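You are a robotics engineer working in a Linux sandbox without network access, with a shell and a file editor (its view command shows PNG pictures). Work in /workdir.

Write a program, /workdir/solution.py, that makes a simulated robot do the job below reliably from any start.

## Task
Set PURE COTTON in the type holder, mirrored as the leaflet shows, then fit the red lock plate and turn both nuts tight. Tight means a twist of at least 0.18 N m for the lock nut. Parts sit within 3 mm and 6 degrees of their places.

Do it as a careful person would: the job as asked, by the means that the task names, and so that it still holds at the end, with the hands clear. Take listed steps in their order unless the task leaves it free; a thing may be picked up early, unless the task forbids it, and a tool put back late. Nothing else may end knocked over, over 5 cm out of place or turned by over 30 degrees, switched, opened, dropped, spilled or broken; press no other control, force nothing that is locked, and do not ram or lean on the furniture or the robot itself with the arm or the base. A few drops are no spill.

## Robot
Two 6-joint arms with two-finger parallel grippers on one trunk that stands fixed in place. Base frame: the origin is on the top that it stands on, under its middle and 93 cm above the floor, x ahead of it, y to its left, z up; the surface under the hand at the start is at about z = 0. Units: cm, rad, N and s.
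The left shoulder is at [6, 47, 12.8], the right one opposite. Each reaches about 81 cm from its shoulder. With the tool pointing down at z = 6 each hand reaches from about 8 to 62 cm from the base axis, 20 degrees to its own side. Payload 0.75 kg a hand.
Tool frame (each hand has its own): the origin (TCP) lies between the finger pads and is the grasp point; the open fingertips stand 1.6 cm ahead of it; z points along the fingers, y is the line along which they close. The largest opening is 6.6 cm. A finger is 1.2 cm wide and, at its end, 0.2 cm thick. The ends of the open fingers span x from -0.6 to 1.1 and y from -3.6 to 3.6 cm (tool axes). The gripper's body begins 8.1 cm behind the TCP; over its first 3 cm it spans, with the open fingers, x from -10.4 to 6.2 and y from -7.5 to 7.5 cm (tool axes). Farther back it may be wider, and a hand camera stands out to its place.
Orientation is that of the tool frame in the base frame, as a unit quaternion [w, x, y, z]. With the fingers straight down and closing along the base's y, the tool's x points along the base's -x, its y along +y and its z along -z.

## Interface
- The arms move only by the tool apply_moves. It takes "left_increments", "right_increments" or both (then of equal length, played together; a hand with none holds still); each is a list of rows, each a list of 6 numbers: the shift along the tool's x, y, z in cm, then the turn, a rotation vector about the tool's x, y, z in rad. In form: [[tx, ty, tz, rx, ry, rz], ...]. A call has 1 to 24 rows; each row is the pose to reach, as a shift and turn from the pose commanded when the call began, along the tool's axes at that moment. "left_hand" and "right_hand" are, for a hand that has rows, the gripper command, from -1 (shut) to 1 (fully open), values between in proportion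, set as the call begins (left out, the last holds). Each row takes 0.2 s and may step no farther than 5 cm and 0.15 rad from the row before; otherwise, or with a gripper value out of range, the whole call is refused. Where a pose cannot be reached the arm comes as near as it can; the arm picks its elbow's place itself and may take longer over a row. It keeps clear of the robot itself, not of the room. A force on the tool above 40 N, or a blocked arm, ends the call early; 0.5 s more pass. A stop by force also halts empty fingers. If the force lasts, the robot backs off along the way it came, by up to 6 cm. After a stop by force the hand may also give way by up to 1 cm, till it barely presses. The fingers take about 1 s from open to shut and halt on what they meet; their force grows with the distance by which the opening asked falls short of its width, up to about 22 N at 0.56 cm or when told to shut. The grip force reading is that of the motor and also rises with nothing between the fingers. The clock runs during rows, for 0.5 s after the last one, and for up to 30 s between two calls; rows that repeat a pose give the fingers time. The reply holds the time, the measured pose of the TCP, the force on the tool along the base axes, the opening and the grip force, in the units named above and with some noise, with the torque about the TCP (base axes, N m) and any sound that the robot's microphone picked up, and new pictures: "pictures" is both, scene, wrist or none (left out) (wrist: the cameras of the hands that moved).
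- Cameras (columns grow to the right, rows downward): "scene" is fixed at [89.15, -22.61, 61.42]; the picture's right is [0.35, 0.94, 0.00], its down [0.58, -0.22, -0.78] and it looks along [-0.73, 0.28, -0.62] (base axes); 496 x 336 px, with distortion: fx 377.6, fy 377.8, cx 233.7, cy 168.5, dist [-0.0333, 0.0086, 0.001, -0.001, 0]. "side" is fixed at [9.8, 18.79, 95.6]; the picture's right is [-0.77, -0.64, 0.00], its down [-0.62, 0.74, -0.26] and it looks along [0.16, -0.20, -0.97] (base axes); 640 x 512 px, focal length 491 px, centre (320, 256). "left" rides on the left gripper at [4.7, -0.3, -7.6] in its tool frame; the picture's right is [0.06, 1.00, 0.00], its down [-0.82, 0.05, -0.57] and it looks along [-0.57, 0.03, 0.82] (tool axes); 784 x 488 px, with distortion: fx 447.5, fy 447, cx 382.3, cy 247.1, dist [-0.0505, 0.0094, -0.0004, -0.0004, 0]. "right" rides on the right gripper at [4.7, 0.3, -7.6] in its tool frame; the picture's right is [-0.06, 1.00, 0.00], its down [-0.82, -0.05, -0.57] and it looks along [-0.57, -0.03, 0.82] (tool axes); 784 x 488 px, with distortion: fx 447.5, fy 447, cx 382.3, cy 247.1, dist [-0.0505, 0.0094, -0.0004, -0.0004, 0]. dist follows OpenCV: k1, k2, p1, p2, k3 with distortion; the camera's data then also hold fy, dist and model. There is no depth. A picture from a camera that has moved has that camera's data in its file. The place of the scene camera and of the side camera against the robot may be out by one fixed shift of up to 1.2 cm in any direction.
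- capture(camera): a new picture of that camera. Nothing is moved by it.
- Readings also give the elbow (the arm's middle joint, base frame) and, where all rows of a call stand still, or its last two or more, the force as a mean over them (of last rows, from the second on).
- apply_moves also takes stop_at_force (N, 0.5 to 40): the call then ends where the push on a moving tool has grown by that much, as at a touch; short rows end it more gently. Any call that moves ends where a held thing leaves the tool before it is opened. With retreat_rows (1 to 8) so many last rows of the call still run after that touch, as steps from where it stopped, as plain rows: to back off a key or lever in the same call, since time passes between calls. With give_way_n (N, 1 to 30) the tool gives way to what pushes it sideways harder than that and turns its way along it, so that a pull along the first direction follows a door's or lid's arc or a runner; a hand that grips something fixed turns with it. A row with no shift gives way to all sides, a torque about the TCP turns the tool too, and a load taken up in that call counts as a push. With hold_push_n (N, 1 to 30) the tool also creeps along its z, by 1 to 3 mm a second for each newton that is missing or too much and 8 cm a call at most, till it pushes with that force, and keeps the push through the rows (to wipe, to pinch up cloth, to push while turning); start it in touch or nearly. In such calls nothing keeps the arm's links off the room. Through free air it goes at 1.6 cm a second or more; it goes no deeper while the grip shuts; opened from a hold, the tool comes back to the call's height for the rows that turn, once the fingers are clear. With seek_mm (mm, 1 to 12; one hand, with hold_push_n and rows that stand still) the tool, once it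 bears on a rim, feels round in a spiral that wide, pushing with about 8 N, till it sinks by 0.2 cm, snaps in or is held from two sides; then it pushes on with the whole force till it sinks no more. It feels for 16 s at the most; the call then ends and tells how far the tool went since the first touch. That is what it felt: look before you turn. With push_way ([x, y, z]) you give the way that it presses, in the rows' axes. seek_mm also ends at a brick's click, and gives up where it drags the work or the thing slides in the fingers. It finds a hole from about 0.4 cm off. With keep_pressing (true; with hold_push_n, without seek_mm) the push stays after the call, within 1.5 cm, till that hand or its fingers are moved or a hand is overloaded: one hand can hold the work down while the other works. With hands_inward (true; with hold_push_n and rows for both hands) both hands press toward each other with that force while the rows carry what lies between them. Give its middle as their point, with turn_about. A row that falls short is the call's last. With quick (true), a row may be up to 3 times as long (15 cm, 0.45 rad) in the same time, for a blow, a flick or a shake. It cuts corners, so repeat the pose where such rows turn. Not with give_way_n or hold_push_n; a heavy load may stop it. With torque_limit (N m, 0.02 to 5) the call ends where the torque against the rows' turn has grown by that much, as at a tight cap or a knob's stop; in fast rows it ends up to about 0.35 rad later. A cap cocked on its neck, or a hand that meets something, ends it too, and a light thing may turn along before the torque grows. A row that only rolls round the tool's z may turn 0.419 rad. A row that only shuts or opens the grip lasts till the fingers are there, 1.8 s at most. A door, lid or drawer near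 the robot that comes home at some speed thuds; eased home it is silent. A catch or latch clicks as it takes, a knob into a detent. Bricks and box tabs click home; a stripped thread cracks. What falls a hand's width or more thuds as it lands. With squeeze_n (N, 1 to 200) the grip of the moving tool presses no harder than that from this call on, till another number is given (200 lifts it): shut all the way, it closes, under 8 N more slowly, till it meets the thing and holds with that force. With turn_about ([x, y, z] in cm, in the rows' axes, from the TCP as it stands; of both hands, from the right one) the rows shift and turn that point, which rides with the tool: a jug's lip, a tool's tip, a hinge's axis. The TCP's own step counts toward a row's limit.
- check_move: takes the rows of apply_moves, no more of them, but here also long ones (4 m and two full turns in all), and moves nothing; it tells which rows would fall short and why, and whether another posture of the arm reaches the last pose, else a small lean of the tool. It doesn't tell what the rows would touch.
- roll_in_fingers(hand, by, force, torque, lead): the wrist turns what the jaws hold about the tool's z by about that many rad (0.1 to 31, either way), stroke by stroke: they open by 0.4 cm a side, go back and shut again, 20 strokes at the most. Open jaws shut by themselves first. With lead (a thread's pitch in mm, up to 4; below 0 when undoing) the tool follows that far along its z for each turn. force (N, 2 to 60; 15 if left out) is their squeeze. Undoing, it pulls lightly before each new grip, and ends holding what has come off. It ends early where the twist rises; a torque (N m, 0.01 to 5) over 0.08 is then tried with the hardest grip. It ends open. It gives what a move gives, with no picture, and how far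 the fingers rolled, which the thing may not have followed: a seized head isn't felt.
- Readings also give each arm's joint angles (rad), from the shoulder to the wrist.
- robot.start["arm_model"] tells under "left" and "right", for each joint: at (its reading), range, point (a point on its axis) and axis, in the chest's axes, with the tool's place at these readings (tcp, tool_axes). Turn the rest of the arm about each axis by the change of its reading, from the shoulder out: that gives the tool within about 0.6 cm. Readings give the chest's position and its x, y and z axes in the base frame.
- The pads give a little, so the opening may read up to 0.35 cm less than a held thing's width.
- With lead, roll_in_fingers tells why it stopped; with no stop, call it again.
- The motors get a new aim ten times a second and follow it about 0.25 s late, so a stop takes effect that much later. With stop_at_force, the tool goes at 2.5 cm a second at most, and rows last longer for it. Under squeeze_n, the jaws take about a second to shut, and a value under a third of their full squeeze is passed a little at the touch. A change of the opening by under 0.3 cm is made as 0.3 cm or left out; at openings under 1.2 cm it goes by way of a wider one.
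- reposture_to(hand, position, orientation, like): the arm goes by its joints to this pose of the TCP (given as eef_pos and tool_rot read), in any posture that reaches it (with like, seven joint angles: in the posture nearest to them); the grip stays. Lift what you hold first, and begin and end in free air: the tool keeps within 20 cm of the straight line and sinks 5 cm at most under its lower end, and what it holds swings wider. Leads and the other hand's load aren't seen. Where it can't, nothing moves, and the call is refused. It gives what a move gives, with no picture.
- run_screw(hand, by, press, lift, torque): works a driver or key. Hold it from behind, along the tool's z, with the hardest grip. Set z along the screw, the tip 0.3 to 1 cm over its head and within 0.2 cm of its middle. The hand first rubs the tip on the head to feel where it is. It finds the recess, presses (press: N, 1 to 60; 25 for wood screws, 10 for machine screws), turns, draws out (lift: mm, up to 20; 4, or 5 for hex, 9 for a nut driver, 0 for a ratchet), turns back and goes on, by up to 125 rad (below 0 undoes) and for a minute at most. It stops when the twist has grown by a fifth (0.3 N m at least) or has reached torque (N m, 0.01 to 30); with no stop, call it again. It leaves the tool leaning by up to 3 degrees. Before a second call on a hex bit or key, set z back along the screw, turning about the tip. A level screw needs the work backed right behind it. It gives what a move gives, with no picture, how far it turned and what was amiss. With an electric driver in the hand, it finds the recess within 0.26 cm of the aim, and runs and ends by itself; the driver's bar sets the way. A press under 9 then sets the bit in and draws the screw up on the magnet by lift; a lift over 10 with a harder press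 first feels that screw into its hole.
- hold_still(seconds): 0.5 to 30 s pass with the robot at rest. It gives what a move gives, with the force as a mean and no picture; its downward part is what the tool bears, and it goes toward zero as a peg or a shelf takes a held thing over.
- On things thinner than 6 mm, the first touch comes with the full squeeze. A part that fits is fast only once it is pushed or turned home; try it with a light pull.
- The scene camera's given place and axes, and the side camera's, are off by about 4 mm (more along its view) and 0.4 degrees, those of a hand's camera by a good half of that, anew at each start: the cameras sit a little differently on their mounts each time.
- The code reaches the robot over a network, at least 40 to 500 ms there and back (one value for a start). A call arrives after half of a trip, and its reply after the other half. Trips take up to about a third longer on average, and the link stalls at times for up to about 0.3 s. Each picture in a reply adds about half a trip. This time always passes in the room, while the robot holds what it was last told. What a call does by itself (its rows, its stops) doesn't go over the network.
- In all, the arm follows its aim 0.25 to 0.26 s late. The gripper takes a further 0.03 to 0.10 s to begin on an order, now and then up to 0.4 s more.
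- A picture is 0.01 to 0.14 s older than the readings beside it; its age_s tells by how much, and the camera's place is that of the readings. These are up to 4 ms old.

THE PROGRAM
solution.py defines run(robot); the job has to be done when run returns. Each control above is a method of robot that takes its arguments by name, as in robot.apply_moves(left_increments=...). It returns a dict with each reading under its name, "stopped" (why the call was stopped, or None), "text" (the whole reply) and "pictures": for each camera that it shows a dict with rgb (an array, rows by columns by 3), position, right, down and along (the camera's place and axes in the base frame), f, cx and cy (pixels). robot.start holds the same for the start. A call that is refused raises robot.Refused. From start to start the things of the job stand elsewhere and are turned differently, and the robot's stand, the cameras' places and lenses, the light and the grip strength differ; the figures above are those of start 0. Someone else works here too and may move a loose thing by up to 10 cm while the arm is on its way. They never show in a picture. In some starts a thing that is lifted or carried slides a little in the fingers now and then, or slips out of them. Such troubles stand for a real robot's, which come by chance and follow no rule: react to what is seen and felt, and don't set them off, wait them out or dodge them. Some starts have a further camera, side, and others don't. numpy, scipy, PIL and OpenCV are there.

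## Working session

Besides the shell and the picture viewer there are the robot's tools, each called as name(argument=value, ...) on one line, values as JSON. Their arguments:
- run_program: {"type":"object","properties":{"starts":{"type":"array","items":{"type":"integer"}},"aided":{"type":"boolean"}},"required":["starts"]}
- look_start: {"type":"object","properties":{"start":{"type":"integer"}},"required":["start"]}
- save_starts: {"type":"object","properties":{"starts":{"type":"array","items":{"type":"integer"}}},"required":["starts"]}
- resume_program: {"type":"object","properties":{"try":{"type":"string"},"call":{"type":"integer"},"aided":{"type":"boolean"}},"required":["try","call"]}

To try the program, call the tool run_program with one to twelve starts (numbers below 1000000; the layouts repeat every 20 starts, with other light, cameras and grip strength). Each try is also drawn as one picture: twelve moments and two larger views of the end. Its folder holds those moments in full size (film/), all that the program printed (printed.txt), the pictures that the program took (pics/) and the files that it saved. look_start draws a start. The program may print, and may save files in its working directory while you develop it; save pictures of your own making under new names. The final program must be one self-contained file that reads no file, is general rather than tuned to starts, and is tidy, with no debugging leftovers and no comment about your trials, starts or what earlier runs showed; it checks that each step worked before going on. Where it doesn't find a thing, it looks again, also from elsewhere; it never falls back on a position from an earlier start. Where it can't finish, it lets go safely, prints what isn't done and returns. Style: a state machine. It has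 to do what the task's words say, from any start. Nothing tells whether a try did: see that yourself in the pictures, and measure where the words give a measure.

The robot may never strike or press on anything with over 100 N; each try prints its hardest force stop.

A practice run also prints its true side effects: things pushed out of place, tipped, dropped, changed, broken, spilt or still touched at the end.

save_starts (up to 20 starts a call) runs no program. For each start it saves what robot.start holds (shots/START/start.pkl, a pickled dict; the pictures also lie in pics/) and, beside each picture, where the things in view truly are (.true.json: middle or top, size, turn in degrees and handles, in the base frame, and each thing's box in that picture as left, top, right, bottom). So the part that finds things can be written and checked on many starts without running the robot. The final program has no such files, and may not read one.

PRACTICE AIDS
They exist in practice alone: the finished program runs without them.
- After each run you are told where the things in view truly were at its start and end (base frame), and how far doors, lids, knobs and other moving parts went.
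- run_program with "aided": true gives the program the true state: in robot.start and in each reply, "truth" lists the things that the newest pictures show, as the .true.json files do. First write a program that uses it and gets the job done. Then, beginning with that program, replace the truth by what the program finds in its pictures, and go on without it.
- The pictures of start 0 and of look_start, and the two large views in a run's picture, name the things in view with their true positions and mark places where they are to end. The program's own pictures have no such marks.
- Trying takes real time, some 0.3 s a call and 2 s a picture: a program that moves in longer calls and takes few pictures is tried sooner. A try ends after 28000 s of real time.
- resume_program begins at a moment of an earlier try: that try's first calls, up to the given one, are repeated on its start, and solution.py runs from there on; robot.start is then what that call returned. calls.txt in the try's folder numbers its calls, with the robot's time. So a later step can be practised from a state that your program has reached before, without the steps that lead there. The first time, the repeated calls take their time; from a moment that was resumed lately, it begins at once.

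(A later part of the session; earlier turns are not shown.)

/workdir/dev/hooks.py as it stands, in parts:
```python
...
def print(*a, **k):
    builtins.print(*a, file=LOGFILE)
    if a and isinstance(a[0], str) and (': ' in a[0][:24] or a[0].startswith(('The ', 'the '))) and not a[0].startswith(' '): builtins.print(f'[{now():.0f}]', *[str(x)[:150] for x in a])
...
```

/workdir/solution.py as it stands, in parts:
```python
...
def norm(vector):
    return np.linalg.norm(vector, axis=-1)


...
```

run_program(starts=[227,228,229,235,210,211,212,213,214,219])

```text
start 227: the program ran to its end; ended at 1253 s after 674 calls; force stops 0; side effects: none; picture: runs/043_start227/film.png
truly, at the start (base frame, cm): type holder middle [29.0, -4.4, 2.7], turned -90.0 degrees; diamond type middle [18.1, 0.7, 2.3], turned 166.0 degrees; letter e type middle [30.3, -30.0, 0.8], turned -83.0 degrees; letter r type middle [13.6, 17.1, 0.9], turned 83.0 degrees; letter u type middle [41.0, -19.4, 2.3], turned 55.0 degrees; letter p type middle [19.9, 16.3, 2.3], turned 117.0 degrees; diamond type middle [35.0, -16.7, 2.3], turned 113.0 degrees; letter n type middle [20.6, -15.7, 2.3], turned -108.0 degrees; letter o type middle [40.2, -13.9, 2.3], turned 57.0 degrees; letter t type middle [39.9, -27.3, 2.3], turned 23.0 degrees; letter t type middle [47.9, 12.3, 2.3], turned 34.0 degrees; letter o type middle [18.8, 11.2, 2.3], turned 68.0 degrees; letter c type middle [39.3, 15.1, 2.3], turned -36.0 degrees; lock plate middle [27.8, 12.2, 1.6], turned -175.0 degrees; lock nut middle [37.6, -7.8, 1.8], turned -172.0 degrees; lock nut middle [47.2, -3.4, 1.8], turned -30.0 degrees
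truly, at the end (base frame, cm): type holder middle [28.8, -4.5, 2.7], turned -93.0 degrees; diamond type middle [31.4, 2.2, 3.3], turned -93.0 degrees; letter e type middle [31.3, 0.3, 3.3], turned -93.0 degrees; letter r type middle [31.2, -1.4, 3.3], turned -93.0 degrees; letter u type middle [31.1, -3.3, 3.3], turned -93.0 degrees; letter p type middle [31.0, -5.1, 3.3], turned -93.0 degrees; diamond type middle [30.9, -7.0, 3.3], turned 87.0 degrees; letter n type middle [26.9, 2.5, 3.3], turned -93.0 degrees; letter o type middle [26.5, -4.9, 3.3], turned 87.0 degrees; letter t type middle [26.7, -1.3, 3.3], turned -93.0 degrees; letter t type middle [26.6, -3.0, 3.3], turned -93.0 degrees; letter o type middle [26.8, 0.5, 3.3], turned 87.0 degrees; letter c type middle [26.4, -6.8, 3.3], turned -93.0 degrees; lock plate middle [28.4, -10.7, 2.5], turned -93.0 degrees; lock nut middle [31.2, -11.9, 3.6], turned -160.0 degrees; lock nut middle [25.6, -11.6, 3.6], turned 52.0 degrees
pick: the T slipped out of the left hand
The type is set, the plate is fitted and both nuts are tight.

start 228: the program ran to its end; ended at 1595 s after 866 calls; force stops 0; side effects: none; picture: runs/043_start228/film.png
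truly, at the start (base frame, cm): type holder middle [29.0, -4.4, 2.7], turned -90.0 degrees; diamond type middle [36.9, -14.7, 2.3], turned -7.0 degrees; letter e type middle [48.2, -12.2, 2.3], turned 42.0 degrees; letter r type middle [18.3, -1.3, 2.3], turned -72.0 degrees; letter u type middle [13.2, -11.8, 1.1], turned 77.0 degrees; letter p type middle [47.1, -6.4, 2.3], turned 63.0 degrees; diamond type middle [13.3, -23.6, 1.1], turned -119.0 degrees; letter n type middle [21.9, -21.6, 2.3], turned 129.0 degrees; letter o type middle [24.7, 11.2, 2.3], turned 47.0 degrees; letter t type middle [43.1, -20.3, 2.3], turned 56.0 degrees; letter t type middle [40.5, 17.1, 2.3], turned -101.0 degrees; letter o type middle [28.8, -30.1, 1.1], turned 148.0 degrees; letter c type middle [13.4, -4.8, 0.9], turned -177.0 degrees; lock plate middle [43.0, 2.1, 1.6], turned -54.0 degrees; lock nut middle [20.3, -11.8, 1.8], turned 159.0 degrees; lock nut middle [30.7, -23.3, 1.8], turned 95.0 degrees
truly, at the end (base frame, cm): type holder middle [29.1, -4.0, 2.7], turned -93.0 degrees; diamond type middle [31.7, 2.7, 3.3], turned -93.0 degrees; letter e type middle [31.6, 0.9, 3.3], turned -93.0 degrees; letter r type middle [31.5, -0.8, 3.3], turned -93.0 degrees; letter u type middle [31.4, -2.7, 3.3], turned -93.0 degrees; letter p type middle [31.2, -4.5, 3.3], turned -93.0 degrees; diamond type middle [31.2, -6.5, 3.3], turned -93.0 degrees; letter n type middle [27.2, 3.1, 3.3], turned 87.0 degrees; letter o type middle [27.1, 1.1, 3.3], turned 87.0 degrees; letter t type middle [27.0, -0.7, 3.3], turned -93.0 degrees; letter t type middle [26.9, -2.4, 3.3], turned -93.0 degrees; letter o type middle [26.8, -4.3, 3.3], turned 87.0 degrees; letter c type middle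 [26.7, -6.2, 3.3], turned -93.0 degrees; lock plate middle [28.8, -10.1, 2.5], turned -93.0 degrees; lock nut middle [25.8, -11.0, 3.6], turned 147.0 degrees; lock nut middle [31.4, -11.3, 3.6], turned 121.0 degrees
pick: the part was not gripped
pick: the T slipped out of the left hand
pick: the C slipped out of the left hand
pick: the type slipped out of the right hand
set_part: the lock nut has not gone in
The type is set, the plate is fitted and both nuts are tight.

start 229: the program ran to its end; ended at 1972 s after 813 calls; force stops 0; side effects: none; picture: runs/043_start229/film.png
truly, at the start (base frame, cm): type holder middle [34.0, 0.6, 2.7], turned -90.0 degrees; diamond type middle [37.0, 19.2, 2.3], turned 178.0 degrees; letter e type middle [26.5, 1.7, 2.3], turned 134.0 degrees; letter r type middle [55.6, 12.1, 0.9], turned -103.0 degrees; letter u type middle [28.1, -15.7, 2.3], turned 75.0 degrees; letter p type middle [18.8, -9.3, 1.1], turned -90.0 degrees; diamond type middle [47.0, -21.3, 2.3], turned 7.0 degrees; letter n type middle [23.8, -6.0, 2.3], turned 65.0 degrees; letter o type middle [22.3, 1.1, 2.3], turned 172.0 degrees; letter t type middle [38.8, -21.8, 2.3], turned 72.0 degrees; letter t type middle [53.6, -0.3, 2.3], turned 15.0 degrees; letter o type middle [33.7, -21.8, 2.3], turned 10.0 degrees; letter c type middle [22.7, 20.4, 2.3], turned 116.0 degrees; lock plate middle [45.9, 3.0, 1.6], turned -107.0 degrees; lock nut middle [31.7, 14.3, 1.8], turned 8.0 degrees; lock nut middle [35.4, -16.1, 1.8], turned -97.0 degrees
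truly, at the end (base frame, cm): type holder middle [33.7, 0.8, 2.7], turned -91.0 degrees; diamond type middle [36.1, 7.6, 3.3], turned 89.0 degrees; letter e type middle [36.0, 5.8, 3.3], turned -91.0 degrees; letter r type middle [36.1, 4.1, 3.3], turned -91.0 degrees; letter u type middle [36.0, 2.2, 3.3], turned -91.0 degrees; letter p type middle [36.0, 0.4, 3.3], turned -91.0 degrees; diamond type middle [35.9, -1.5, 3.3], turned 89.0 degrees; letter n type middle [31.6, 7.8, 3.3], turned 89.0 degrees; letter o type middle [31.5, 5.8, 3.3], turned -91.0 degrees; letter t type middle [31.5, 3.9, 3.3], turned -91.0 degrees; letter t type middle [31.5, 2.3, 3.3], turned -91.0 degrees; letter o type middle [31.4, 0.4, 3.3], turned 89.0 degrees; letter c type middle [31.4, -1.6, 3.3], turned -91.0 degrees; lock plate middle [33.6, -5.4, 2.5], turned -91.0 degrees; lock nut middle [30.8, -6.3, 3.6], turned 19.0 degrees; lock nut middle [36.4, -6.5, 3.6], turned -81.0 degrees
The type is set, the plate is fitted and both nuts are tight.

start 235: the program ran to its end; ended at 1209 s after 600 calls; force stops 0; side effects: none; picture: runs/043_start235/film.png
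truly, at the start (base frame, cm): type holder middle [27.6, -5.3, 2.7], turned -88.0 degrees; diamond type middle [42.7, 14.9, 2.3], turned -149.0 degrees; letter e type middle [16.6, -23.9, 2.3], turned 36.0 degrees; letter r type middle [27.9, 16.1, 2.3], turned -169.0 degrees; letter u type middle [44.0, 8.0, 2.3], turned 149.0 degrees; letter p type middle [28.0, -20.5, 2.3], turned 44.0 degrees; diamond type middle [43.9, -4.2, 2.3], turned 70.0 degrees; letter n type middle [35.8, -24.1, 2.3], turned 69.0 degrees; letter o type middle [22.8, 17.3, 2.3], turned 143.0 degrees; letter t type middle [46.5, -9.9, 2.3], turned 55.0 degrees; letter t type middle [16.3, 13.5, 2.3], turned 178.0 degrees; letter o type middle [16.2, 7.6, 2.3], turned -135.0 degrees; letter c type middle [13.8, -11.7, 0.9], turned -19.0 degrees; lock plate middle [42.0, 2.5, 1.6], turned -90.0 degrees; lock nut middle [35.1, -8.2, 1.8], turned 89.0 degrees; lock nut middle [37.9, -12.8, 1.8], turned -59.0 degrees
truly, at the end (base frame, cm): type holder middle [27.3, -5.3, 2.7], turned -91.0 degrees; diamond type middle [29.5, -7.6, 3.3], turned 89.0 degrees; letter e type middle [29.6, -0.3, 3.3], turned -91.0 degrees; letter r type middle [29.6, -2.0, 3.3], turned -91.0 degrees; letter u type middle [29.6, -3.9, 3.3], turned -91.0 degrees; letter p type middle [29.6, -5.7, 3.3], turned -91.0 degrees; diamond type middle [29.6, 1.5, 3.3], turned 89.0 degrees; letter n type middle [25.2, 1.7, 3.3], turned 89.0 degrees; letter o type middle [25.1, -5.7, 3.3], turned 89.0 degrees; letter t type middle [25.1, -2.2, 3.3], turned -91.0 degrees; letter t type middle [25.0, -3.9, 3.3], turned -91.0 degrees; letter o type middle [25.1, -0.3, 3.3], turned -91.0 degrees; letter c type middle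 [25.0, -7.7, 3.3], turned -91.0 degrees; lock plate middle [27.3, -11.5, 2.5], turned -91.0 degrees; lock nut middle [30.0, -12.5, 3.6], turned 80.0 degrees; lock nut middle [24.4, -12.5, 3.6], turned -39.0 degrees
The type is set, the plate is fitted and both nuts are tight.

start 210: the program ran to its end; ended at 993 s after 540 calls; force stops 0; side effects: none; picture: runs/043_start210/film.png
truly, at the start (base frame, cm): type holder middle [29.0, -4.4, 2.7], turned -90.0 degrees; diamond type middle [17.1, 7.4, 2.3], turned -93.0 degrees; letter e type middle [28.8, -17.6, 2.3], turned 25.0 degrees; letter r type middle [41.5, 9.6, 2.3], turned 143.0 degrees; letter u type middle [39.5, -19.7, 2.3], turned -151.0 degrees; letter p type middle [28.1, 12.8, 2.3], turned -45.0 degrees; diamond type middle [21.5, -2.8, 2.3], turned -68.0 degrees; letter n type middle [45.5, -24.5, 2.3], turned 121.0 degrees; letter o type middle [46.8, 11.2, 2.3], turned -179.0 degrees; letter t type middle [44.6, -9.6, 2.3], turned 114.0 degrees; letter t type middle [18.5, 14.2, 2.3], turned -102.0 degrees; letter o type middle [38.1, -5.4, 2.3], turned 2.0 degrees; letter c type middle [33.5, 12.0, 2.3], turned 122.0 degrees; lock plate middle [45.7, -1.8, 1.6], turned 18.0 degrees; lock nut middle [21.5, -25.7, 1.8], turned 33.0 degrees; lock nut middle [47.5, -13.9, 1.8], turned -153.0 degrees
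truly, at the end (base frame, cm): type holder middle [28.9, -3.8, 2.7], turned -91.0 degrees; diamond type middle [31.3, 3.0, 3.3], turned -91.0 degrees; letter e type middle [31.2, 1.2, 3.3], turned -91.0 degrees; letter r type middle [31.2, -0.5, 3.3], turned -91.0 degrees; letter u type middle [31.2, -2.4, 3.3], turned -91.0 degrees; letter p type middle [31.1, -4.2, 3.3], turned -91.0 degrees; diamond type middle [31.1, -6.2, 3.3], turned -91.0 degrees; letter n type middle [26.8, 3.2, 3.3], turned 89.0 degrees; letter o type middle [26.6, -4.2, 3.3], turned 89.0 degrees; letter t type middle [26.7, -0.6, 3.3], turned -91.0 degrees; letter t type middle [26.7, -2.3, 3.3], turned -91.0 degrees; letter o type middle [26.7, 1.2, 3.3], turned 89.0 degrees; letter c type middle [26.5, -6.1, 3.3], turned -91.0 degrees; lock plate middle [28.7, -9.9, 2.5], turned -91.0 degrees; lock nut middle [25.9, -10.9, 3.6], turned -20.0 degrees; lock nut middle [31.5, -11.0, 3.6], turned 165.0 degrees
The type is set, the plate is fitted and both nuts are tight.

start 211: the program ran to its end; ended at 1511 s after 718 calls; force stops 0; side effects: none; picture: runs/043_start211/film.png
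truly, at the start (base frame, cm): type holder middle [27.4, -0.4, 2.7], turned -76.0 degrees; diamond type middle [52.1, 12.2, 2.3], turned 94.0 degrees; letter e type middle [53.6, -13.4, 2.3], turned -40.0 degrees; letter r type middle [45.8, 17.7, 2.3], turned 18.0 degrees; letter u type middle [32.8, -25.1, 1.1], turned -22.0 degrees; letter p type middle [40.1, -0.8, 2.3], turned -83.0 degrees; diamond type middle [39.5, -15.5, 2.3], turned -74.0 degrees; letter n type middle [41.5, -25.0, 1.0], turned -27.0 degrees; letter o type middle [37.4, -6.8, 2.3], turned 47.0 degrees; letter t type middle [34.8, -16.7, 2.3], turned -104.0 degrees; letter t type middle [46.6, 23.2, 2.3], turned 97.0 degrees; letter o type middle [28.4, -14.9, 2.3], turned 96.0 degrees; letter c type middle [50.0, 17.2, 2.3], turned -111.0 degrees; lock plate middle [47.5, 5.8, 1.6], turned 81.0 degrees; lock nut middle [40.3, 20.1, 1.8], turned 108.0 degrees; lock nut middle [22.3, 11.9, 1.8], turned -178.0 degrees
truly, at the end (base frame, cm): type holder middle [27.2, 0.2, 2.7], turned -78.0 degrees; diamond type middle [28.0, 7.4, 3.3], turned 102.0 degrees; letter e type middle [28.4, 5.6, 3.3], turned -78.0 degrees; letter r type middle [28.7, 3.9, 3.3], turned -78.0 degrees; letter u type middle [29.1, 2.1, 3.3], turned -78.0 degrees; letter p type middle [29.5, 0.3, 3.3], turned -78.0 degrees; diamond type middle [29.9, -1.5, 3.3], turned -78.0 degrees; letter n type middle [23.6, 6.6, 3.3], turned -78.0 degrees; letter o type middle [25.1, -0.7, 3.3], turned 102.0 degrees; letter t type middle [24.4, 2.8, 3.3], turned -78.0 degrees; letter t type middle [24.7, 1.2, 3.3], turned -78.0 degrees; letter o type middle [24.0, 4.6, 3.3], turned 102.0 degrees; letter c type middle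 [25.4, -2.6, 3.3], turned -78.0 degrees; lock plate middle [28.5, -5.7, 2.5], turned -78.0 degrees; lock nut middle [31.4, -6.2, 3.6], turned -36.0 degrees; lock nut middle [25.9, -7.4, 3.6], turned -144.0 degrees
The type is set, the plate is fitted and both nuts are tight.

start 212: the program ran to its end; ended at 1125 s after 602 calls; force stops 0; side effects: none; picture: runs/043_start212/film.png
truly, at the start (base frame, cm): type holder middle [34.0, 0.6, 2.7], turned -90.0 degrees; diamond type middle [43.1, 5.9, 2.3], turned -92.0 degrees; letter e type middle [30.6, -11.1, 2.3], turned 119.0 degrees; letter r type middle [25.6, 17.6, 2.3], turned 31.0 degrees; letter u type middle [23.4, -15.6, 2.3], turned -11.0 degrees; letter p type middle [39.7, -14.1, 2.3], turned -88.0 degrees; diamond type middle [24.1, -7.1, 2.3], turned -52.0 degrees; letter n type middle [53.1, -5.5, 2.3], turned 122.0 degrees; letter o type middle [18.6, 13.2, 1.0], turned 142.0 degrees; letter t type middle [44.0, -18.6, 2.3], turned 145.0 degrees; letter t type middle [26.8, 8.9, 2.3], turned -90.0 degrees; letter o type middle [45.1, -11.5, 2.3], turned -178.0 degrees; letter c type middle [25.6, -1.9, 2.3], turned 93.0 degrees; lock plate middle [46.9, 17.7, 1.6], turned -139.0 degrees; lock nut middle [29.8, 22.3, 1.8], turned 124.0 degrees; lock nut middle [22.6, 2.0, 1.8], turned 80.0 degrees
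truly, at the end (base frame, cm): type holder middle [33.8, 0.9, 2.7], turned -91.0 degrees; diamond type middle [36.2, 7.7, 3.3], turned -91.0 degrees; letter e type middle [36.2, 5.9, 3.3], turned -91.0 degrees; letter r type middle [36.2, 4.2, 3.3], turned -91.0 degrees; letter u type middle [36.1, 2.3, 3.3], turned -91.0 degrees; letter p type middle [36.1, 0.5, 3.3], turned -91.0 degrees; diamond type middle [36.1, -1.4, 3.3], turned -91.0 degrees; letter n type middle [31.7, 7.9, 3.3], turned 89.0 degrees; letter o type middle [31.6, 0.5, 3.3], turned 89.0 degrees; letter t type middle [31.6, 4.0, 3.3], turned -91.0 degrees; letter t type middle [31.6, 2.4, 3.3], turned -91.0 degrees; letter o type middle [31.7, 5.9, 3.3], turned 89.0 degrees; letter c type middle [31.5, -1.5, 3.3], turned -91.0 degrees; lock plate middle [33.8, -5.2, 2.5], turned -91.0 degrees; lock nut middle [36.5, -6.3, 3.6], turned 98.0 degrees; lock nut middle [30.9, -6.2, 3.6], turned 31.0 degrees
The type is set, the plate is fitted and both nuts are tight.

start 213: the program ran to its end; ended at 1265 s after 600 calls; force stops 0; side effects: none; picture: runs/043_start213/film.png
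truly, at the start (base frame, cm): type holder middle [25.7, -2.6, 2.7], turned -32.0 degrees; diamond type middle [17.9, 11.5, 2.3], turned 39.0 degrees; letter e type middle [22.3, -15.6, 2.3], turned 88.0 degrees; letter r type middle [20.5, -22.5, 2.3], turned -12.0 degrees; letter u type middle [31.9, -15.6, 2.3], turned 150.0 degrees; letter p type middle [43.4, -3.7, 2.3], turned -55.0 degrees; diamond type middle [31.5, -29.9, 1.1], turned 13.0 degrees; letter n type middle [48.6, -10.4, 2.3], turned -151.0 degrees; letter o type middle [48.3, 11.1, 2.3], turned -2.0 degrees; letter t type middle [19.6, -26.5, 2.3], turned 159.0 degrees; letter t type middle [27.0, 18.1, 2.3], turned -154.0 degrees; letter o type middle [43.9, -24.9, 2.3], turned -114.0 degrees; letter c type middle [37.2, 10.5, 2.3], turned 103.0 degrees; lock plate middle [42.0, 2.5, 1.6], turned -90.0 degrees; lock nut middle [45.6, -20.0, 1.8], turned 175.0 degrees; lock nut middle [41.6, 11.9, 1.8], turned 146.0 degrees
truly, at the end (base frame, cm): type holder middle [25.5, -2.0, 2.7], turned -33.0 degrees; diamond type middle [20.9, 3.6, 3.3], turned -33.0 degrees; letter e type middle [22.4, 2.6, 3.3], turned -33.0 degrees; letter r type middle [23.9, 1.7, 3.3], turned -33.0 degrees; letter u type middle [25.5, 0.7, 3.3], turned -33.0 degrees; letter p type middle [27.0, -0.3, 3.3], turned -33.0 degrees; diamond type middle [28.6, -1.4, 3.3], turned -33.0 degrees; letter n type middle [18.4, -0.2, 3.3], turned -33.0 degrees; letter o type middle [24.6, -4.1, 3.3], turned -33.0 degrees; letter t type middle [21.6, -2.2, 3.3], turned -33.0 degrees; letter t type middle [23.1, -3.1, 3.3], turned -33.0 degrees; letter o type middle [20.1, -1.2, 3.3], turned -33.0 degrees; letter c type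 middle [26.3, -5.2, 3.3], turned -33.0 degrees; lock plate middle [30.6, -5.3, 2.5], turned -32.0 degrees; lock nut middle [30.0, -8.2, 3.6], turned 145.0 degrees; lock nut middle [33.0, -3.5, 3.6], turned 119.0 degrees
The type is set, the plate is fitted and both nuts are tight.

start 214: the program ran to its end; ended at 1263 s after 641 calls; force stops 0; side effects: none; picture: runs/043_start214/film.png
truly, at the start (base frame, cm): type holder middle [27.4, -3.6, 2.7], turned -26.0 degrees; diamond type middle [18.6, 21.0, 1.0], turned 156.0 degrees; letter e type middle [46.0, -18.2, 2.3], turned -28.0 degrees; letter r type middle [30.5, 25.8, 0.9], turned 63.0 degrees; letter u type middle [28.6, 10.6, 2.3], turned 99.0 degrees; letter p type middle [51.7, -1.0, 2.3], turned 76.0 degrees; diamond type middle [46.3, -13.8, 2.3], turned 90.0 degrees; letter n type middle [40.9, -24.8, 1.0], turned 71.0 degrees; letter o type middle [47.8, 13.0, 2.3], turned 28.0 degrees; letter t type middle [42.6, -7.3, 2.3], turned 52.0 degrees; letter t type middle [50.1, 16.9, 2.3], turned -13.0 degrees; letter o type middle [42.7, 1.1, 2.3], turned 72.0 degrees; letter c type middle [36.0, 21.3, 2.3], turned 177.0 degrees; lock plate middle [21.2, 10.3, 1.6], turned 2.0 degrees; lock nut middle [38.2, 11.3, 1.8], turned -55.0 degrees; lock nut middle [52.7, 9.2, 1.8], turned -176.0 degrees
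truly, at the end (base frame, cm): type holder middle [27.3, -3.9, 2.7], turned -29.0 degrees; diamond type middle [30.4, -3.0, 3.3], turned -29.0 degrees; letter e type middle [24.0, 0.6, 3.3], turned -29.0 degrees; letter r type middle [25.5, -0.3, 3.3], turned -29.0 degrees; letter u type middle [27.1, -1.2, 3.3], turned -29.0 degrees; letter p type middle [28.7, -2.1, 3.3], turned -29.0 degrees; diamond type middle [22.4, 1.5, 3.3], turned 151.0 degrees; letter n type middle [20.1, -2.4, 3.3], turned 151.0 degrees; letter o type middle [26.6, -6.0, 3.3], turned -29.0 degrees; letter t type middle [23.5, -4.3, 3.3], turned -29.0 degrees; letter t type middle [24.9, -5.1, 3.3], turned -29.0 degrees; letter o type middle [21.8, -3.4, 3.3], turned 151.0 degrees; letter c type middle [28.3, -7.0, 3.3], turned -29.0 degrees; lock plate middle [32.6, -6.8, 2.5], turned -29.0 degrees; lock nut middle [32.2, -9.8, 3.6], turned -95.0 degrees; lock nut middle [34.9, -4.9, 3.6], turned 164.0 degrees
The type is set, the plate is fitted and both nuts are tight.

start 219: the program ran to its end; ended at 1175 s after 610 calls; force stops 0; side effects: none; picture: runs/043_start219/film.png
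truly, at the start (base frame, cm): type holder middle [29.0, -4.4, 2.7], turned -90.0 degrees; diamond type middle [47.8, 3.0, 2.3], turned 31.0 degrees; letter e type middle [42.2, -21.5, 2.3], turned -95.0 degrees; letter r type middle [24.2, -19.8, 2.3], turned 17.0 degrees; letter u type middle [19.6, -9.3, 2.3], turned -67.0 degrees; letter p type middle [20.3, 8.2, 2.3], turned 3.0 degrees; diamond type middle [47.8, -19.3, 2.3], turned -26.0 degrees; letter n type middle [45.3, -2.0, 2.3], turned -44.0 degrees; letter o type middle [13.3, 3.8, 1.1], turned 109.0 degrees; letter t type middle [36.3, -22.7, 2.3], turned 89.0 degrees; letter t type middle [16.5, 15.3, 2.3], turned 76.0 degrees; letter o type middle [19.5, -15.6, 2.3], turned 123.0 degrees; letter c type middle [19.5, 3.3, 2.3], turned 51.0 degrees; lock plate middle [43.0, 14.9, 1.6], turned -98.0 degrees; lock nut middle [44.5, -6.0, 1.8], turned -179.0 degrees; lock nut middle [41.1, -0.7, 1.8], turned -166.0 degrees
truly, at the end (base frame, cm): type holder middle [28.7, -4.6, 2.7], turned -91.0 degrees; diamond type middle [30.9, -7.0, 3.3], turned 89.0 degrees; letter e type middle [31.0, 0.3, 3.3], turned -91.0 degrees; letter r type middle [31.0, -1.4, 3.3], turned -91.0 degrees; letter u type middle [30.9, -3.2, 3.3], turned -91.0 degrees; letter p type middle [30.9, -5.1, 3.3], turned -91.0 degrees; diamond type middle [31.1, 2.2, 3.3], turned 89.0 degrees; letter n type middle [26.5, 2.4, 3.3], turned -91.0 degrees; letter o type middle [26.4, -5.0, 3.3], turned 89.0 degrees; letter t type middle [26.4, -3.2, 3.3], turned -91.0 degrees; letter t type middle [26.5, -1.5, 3.3], turned -91.0 degrees; letter o type middle [26.5, 0.4, 3.3], turned 89.0 degrees; letter c type middle [26.4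, -7.0, 3.3], turned -91.0 degrees; lock plate middle [28.6, -10.7, 2.5], turned -91.0 degrees; lock nut middle [25.7, -11.8, 3.6], turned -112.0 degrees; lock nut middle [31.3, -11.9, 3.6], turned 88.0 degrees
The type is set, the plate is fitted and both nuts are tight.
```

```bash
cd /workdir && cp solution.py backups/final_b.py && cat dev/judge.py && ls runs/043_start227 && python3 dev/judge.py 043
```

```text
import re,sys,glob,pickle,numpy as np
# judge.py RUNPREFIX : hitches and last verify lines
for r in sorted(glob.glob('/workdir/runs/'+sys.argv[1]+'*')):
    try: L=open(r+'/log.txt').read().split('\n')
    except OSError: continue
    tw=[l.split()[7] for l in L if 'roll 0.41' in l]
    print(r.split('/')[-1],'stops',sum(bool(re.search(r'roll [345]\..*stopped',l)) for l in L),'twists',' '.join(tw))
    print('    ',{k:sum(l.startswith(k+' t=') for l in L) for k in('pick','put_aside','inspect','begin_survey','push','recover')},[l for l in L if 'reply' in l][:4])
calls.txt
film
film.png
pics
printed.txt
solution.py
```

View /workdir/runs/043_start228/film.png

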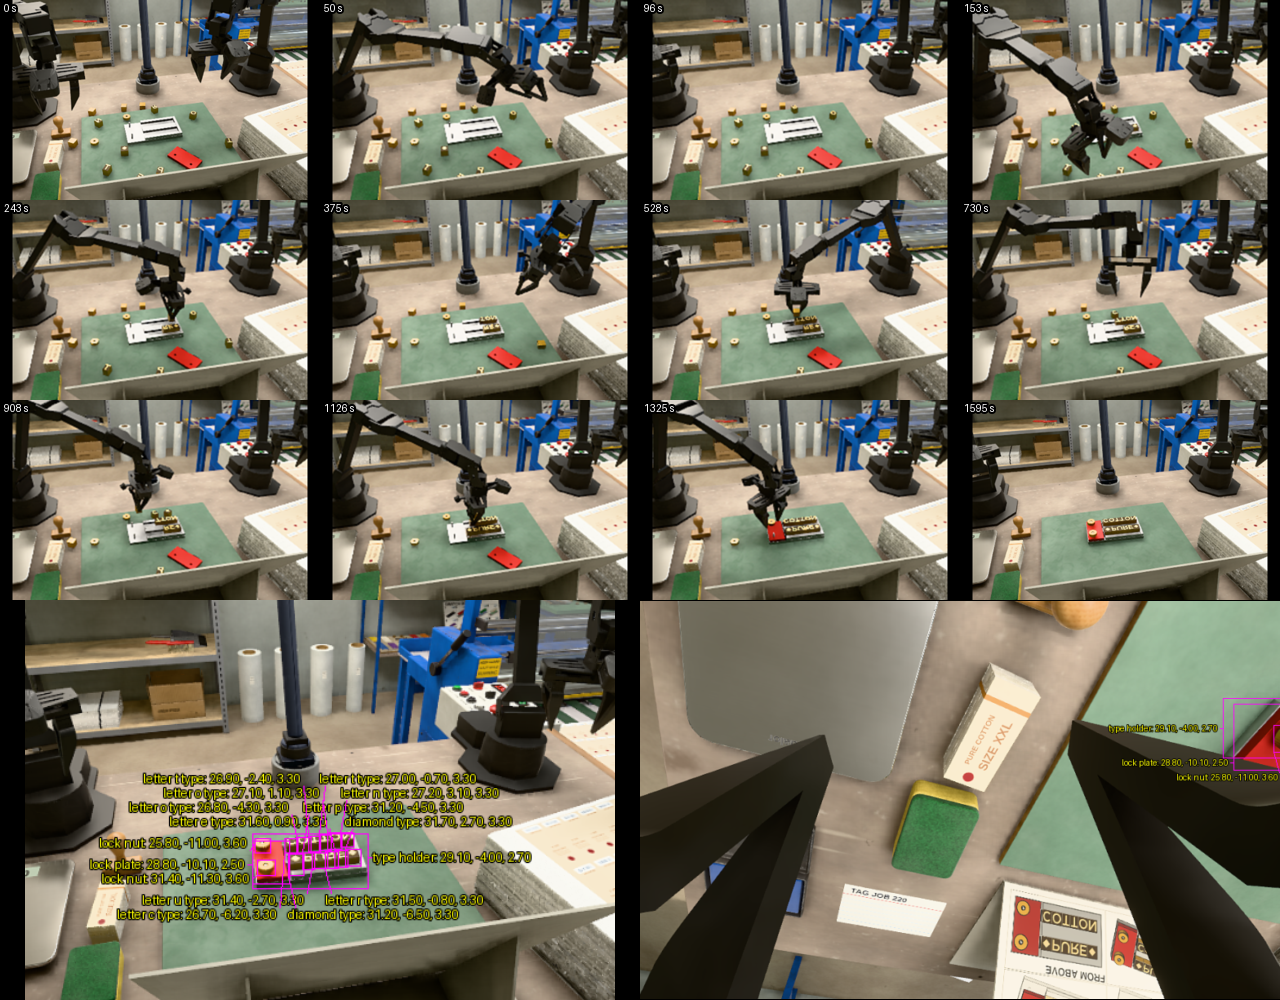

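```bash
cd /workdir && cat > dev/t78.py <<'EOF'
import numpy as np
# end truths of run 043: holder, d,E,R,U,P,d,N,O,T,T,O,C,plate,nut,nut  (x,y,yaw)
D={
227:"28.8 -4.5 -93|31.4 2.2 -93|31.3 .3 -93|31.2 -1.4 -93|31.1 -3.3 -93|31 -5.1 -93|30.9 -7 87|26.9 2.5 -93|26.5 -4.9 87|26.7 -1.3 -93|26.6 -3 -93|26.8 .5 87|26.4 -6.8 -93|28.4 -10.7 -93|31.2 -11.9 0|25.6 -11.6 0",
228:"29.1 -4 -93|31.7 2.7 -93|31.6 .9 -93|31.5 -.8 -93|31.4 -2.7 -93|31.2 -4.5 -93|31.2 -6.5 -93|27.2 3.1 87|27.1 1.1 87|27 -.7 -93|26.9 -2.4 -93|26.8 -4.3 87|26.7 -6.2 -93|28.8 -10.1 -93|25.8 -11 0|31.4 -11.3 0",
229:"33.7 .8 -91|36.1 7.6 89|36 5.8 -91|36.1 4.1 -91|36 2.2 -91|36 .4 -91|35.9 -1.5 89|31.6 7.8 89|31.5 5.8 -91|31.5 3.9 -91|31.5 2.3 -91|31.4 .4 89|31.4 -1.6 -91|33.6 -5.4 -91|30.8 -6.3 0|36.4 -6.5 0",
235:"27.3 -5.3 -91|29.5 -7.6 89|29.6 -.3 -91|29.6 -2 -91|29.6 -3.9 -91|29.6 -5.7 -91|29.6 1.5 89|25.2 1.7 89|25.1 -5.7 89|25.1 -2.2 -91|25 -3.9 -91|25.1 -.3 -91|25 -7.7 -91|27.3 -11.5 -91|30 -12.5 0|24.4 -12.5 0",
210:"28.9 -3.8 -91|31.3 3 -91|31.2 1.2 -91|31.2 -.5 -91|31.2 -2.4 -91|31.1 -4.2 -91|31.1 -6.2 -91|26.8 3.2 89|26.6 -4.2 89|26.7 -.6 -91|26.7 -2.3 -91|26.7 1.2 89|26.5 -6.1 -91|28.7 -9.9 -91|25.9 -10.9 0|31.5 -11 0",
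211:"27.2 .2 -78|28 7.4 102|28.4 5.6 -78|28.7 3.9 -78|29.1 2.1 -78|29.5 .3 -78|29.9 -1.5 -78|23.6 6.6 -78|25.1 -.7 102|24.4 2.8 -78|24.7 1.2 -78|24 4.6 102|25.4 -2.6 -78|28.5 -5.7 -78|31.4 -6.2 0|25.9 -7.4 0",
212:"33.8 .9 -91|36.2 7.7 -91|36.2 5.9 -91|36.2 4.2 -91|36.1 2.3 -91|36.1 .5 -91|36.1 -1.4 -91|31.7 7.9 89|31.6 .5 89|31.6 4 -91|31.6 2.4 -91|31.7 5.9 89|31.5 -1.5 -91|33.8 -5.2 -91|36.5 -6.3 0|30.9 -6.2 0",
213:"25.5 -2 -33|20.9 3.6 -33|22.4 2.6 -33|23.9 1.7 -33|25.5 .7 -33|27 -.3 -33|28.6 -1.4 -33|18.4 -.2 -33|24.6 -4.1 -33|21.6 -2.2 -33|23.1 -3.1 -33|20.1 -1.2 -33|26.3 -5.2 -33|30.6 -5.3 -32|30 -8.2 0|33 -3.5 0",
214:"27.3 -3.9 -29|30.4 -3 -29|24 .6 -29|25.5 -.3 -29|27.1 -1.2 -29|28.7 -2.1 -29|22.4 1.5 151|20.1 -2.4 151|26.6 -6 -29|23.5 -4.3 -29|24.9 -5.1 -29|21.8 -3.4 151|28.3 -7 -29|32.6 -6.8 -29|32.2 -9.8 0|34.9 -4.9 0",
219:"28.7 -4.6 -91|30.9 -7 89|31 .3 -91|31 -1.4 -91|30.9 -3.2 -91|30.9 -5.1 -91|31.1 2.2 89|26.5 2.4 -91|26.4 -5 89|26.4 -3.2 -91|26.5 -1.5 -91|26.5 .4 89|26.4 -7 -91|28.6 -10.7 -91|25.7 -11.8 0|31.3 -11.9 0"}
W=dict(d=2.1,E=1.6,R=1.8,U=2.,P=1.7,N=1.9,O=2.,T=1.7,C=1.8); spots=[]
for row,s in(('dERUPd',1),('NOTTOC',-1)):
    x=-8
    for n in row: spots.append((n,x+W[n]/2,s*2.257)); x+=W[n]
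spots+=[('p',7.16-.9,0),('n',7.16,2.81),('n',7.16,-2.81)]
for s,t in D.items():
    v=np.array([[float(x) for x in p.split()] for p in t.split('|')]); h=v[0]; a=np.radians(h[2]); R=np.array([[np.cos(a),np.sin(a)],[-np.sin(a),np.cos(a)]])
    out=[]
    for n,p in zip('dERUPdNOTTOCpnn',v[1:]):
        q=R@(p[:2]-h[:2]); d=min((q-(x,y) for m,x,y in spots if m==n),key=np.linalg.norm)
        per=180 if n in'dNO' else 360; yaw=0 if n=='n' else (p[2]-h[2]+per/2)%per-per/2
        out.append((n,np.linalg.norm(d),d[0],yaw))
    print(s,'worst %.2f'%max(o[1] for o in out),'yaw',max(abs(o[3]) for o in out),' '.join(f'{n}{dx:+.2f}' for n,_,dx,_ in out))
EOF
python3 dev/t78.py; tail -30 runs/043_start213/calls.txt; diff solution.py runs/043_start213/solution.py && echo same; grep -nE "open\(|import |print\(|start [0-9]|run [0-9]|TODO" solution.py
```

```text
227 worst 0.22 yaw 0.0 d+0.12 E+0.18 R+0.18 U+0.18 P+0.13 d+0.14 N+0.16 O+0.22 T+0.16 T+0.17 O+0.21 C+0.22 p-0.05 n+0.10 n+0.10
228 worst 0.15 yaw 0.0 d+0.12 E+0.08 R+0.08 U+0.08 P+0.04 d+0.14 N+0.06 O+0.11 T+0.06 T+0.07 O+0.12 C+0.12 p-0.15 n+0.00 n+0.01
229 worst 0.24 yaw 0.0 d+0.11 E+0.06 R+0.06 U+0.06 P+0.01 d+0.01 N+0.09 O+0.14 T+0.19 T+0.09 O+0.14 C+0.24 p-0.06 n-0.01 n+0.09
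235 worst 0.24 yaw 0.0 d+0.01 E+0.06 R+0.06 U+0.06 P+0.01 d+0.11 N+0.09 O+0.14 T+0.19 T+0.19 O+0.14 C+0.24 p-0.06 n-0.01 n+0.09
210 worst 0.18 yaw 0.0 d+0.11 E+0.06 R+0.06 U+0.06 P+0.01 d+0.11 N+0.09 O+0.14 T+0.09 T+0.09 O+0.14 C+0.14 p-0.16 n-0.01 n-0.01
211 worst 0.22 yaw 0.0 d+0.07 E+0.07 R+0.09 U+0.04 P+0.03 d-0.03 N+0.04 O+0.14 T+0.12 T+0.05 O+0.13 C+0.16 p-0.22 n-0.03 n+0.00
212 worst 0.24 yaw 0.0 d+0.11 E+0.06 R+0.06 U+0.06 P+0.01 d+0.01 N+0.09 O+0.14 T+0.19 T+0.09 O+0.14 C+0.24 p-0.16 n-0.01 n-0.01
213 worst 0.21 yaw 1.0 d+0.04 E-0.01 R+0.04 U+0.03 P-0.02 d+0.02 N+0.12 O+0.09 T+0.09 T+0.14 O+0.14 C+0.21 p-0.19 n-0.01 n-0.05
214 worst 0.22 yaw 0.0 d+0.02 E+0.03 R+0.08 U+0.02 P+0.00 d+0.05 N+0.03 O+0.11 T+0.12 T+0.03 O+0.05 C+0.18 p-0.22 n-0.01 n-0.03
219 worst 0.24 yaw 0.0 d+0.11 E+0.16 R+0.16 U+0.06 P+0.11 d+0.11 N+0.09 O+0.14 T+0.19 T+0.19 O+0.14 C+0.24 p-0.16 n+0.09 n+0.09
571 1210.1 s capture
572 1212.7 s apply_moves
573 1215.7 s apply_moves
574 1217.5 s apply_moves
575 1219.2 s apply_moves
576 1219.5 s capture
577 1221.7 s apply_moves
578 1223.3 s apply_moves
579 1225.0 s apply_moves
580 1226.6 s apply_moves
581 1228.2 s apply_moves
582 1230.5 s apply_moves
583 1232.0 s apply_moves
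584 1233.8 s apply_moves
585 1235.2 s apply_moves
586 1235.5 s capture
587 1237.7 s apply_moves
588 1239.4 s apply_moves
589 1241.0 s apply_moves
590 1242.6 s apply_moves
591 1244.3 s apply_moves
592 1246.3 s apply_moves
593 1247.8 s apply_moves
594 1249.7 s apply_moves
595 1251.9 s apply_moves
596 1254.6 s apply_moves
597 1255.0 s capture
598 1258.6 s apply_moves
599 1259.0 s capture
600 1264.5 s apply_moves
same
6:import collections
7:import itertools
9:import cv2
10:import numpy as np
11:from scipy.ndimage import binary_fill_holes
12:from scipy.spatial.transform import Rotation
1753:                print(f'{state.__name__}: {trouble}')
2108:        print(f'the {place.kind.name} does not sit in its place')
2222:                print(f'finish: {trouble}')
2225:        print('Not done: ' + '; '.join(undone) + '.' if undone else 'The type is set, the plate is fitted and both nuts are tight.')
```

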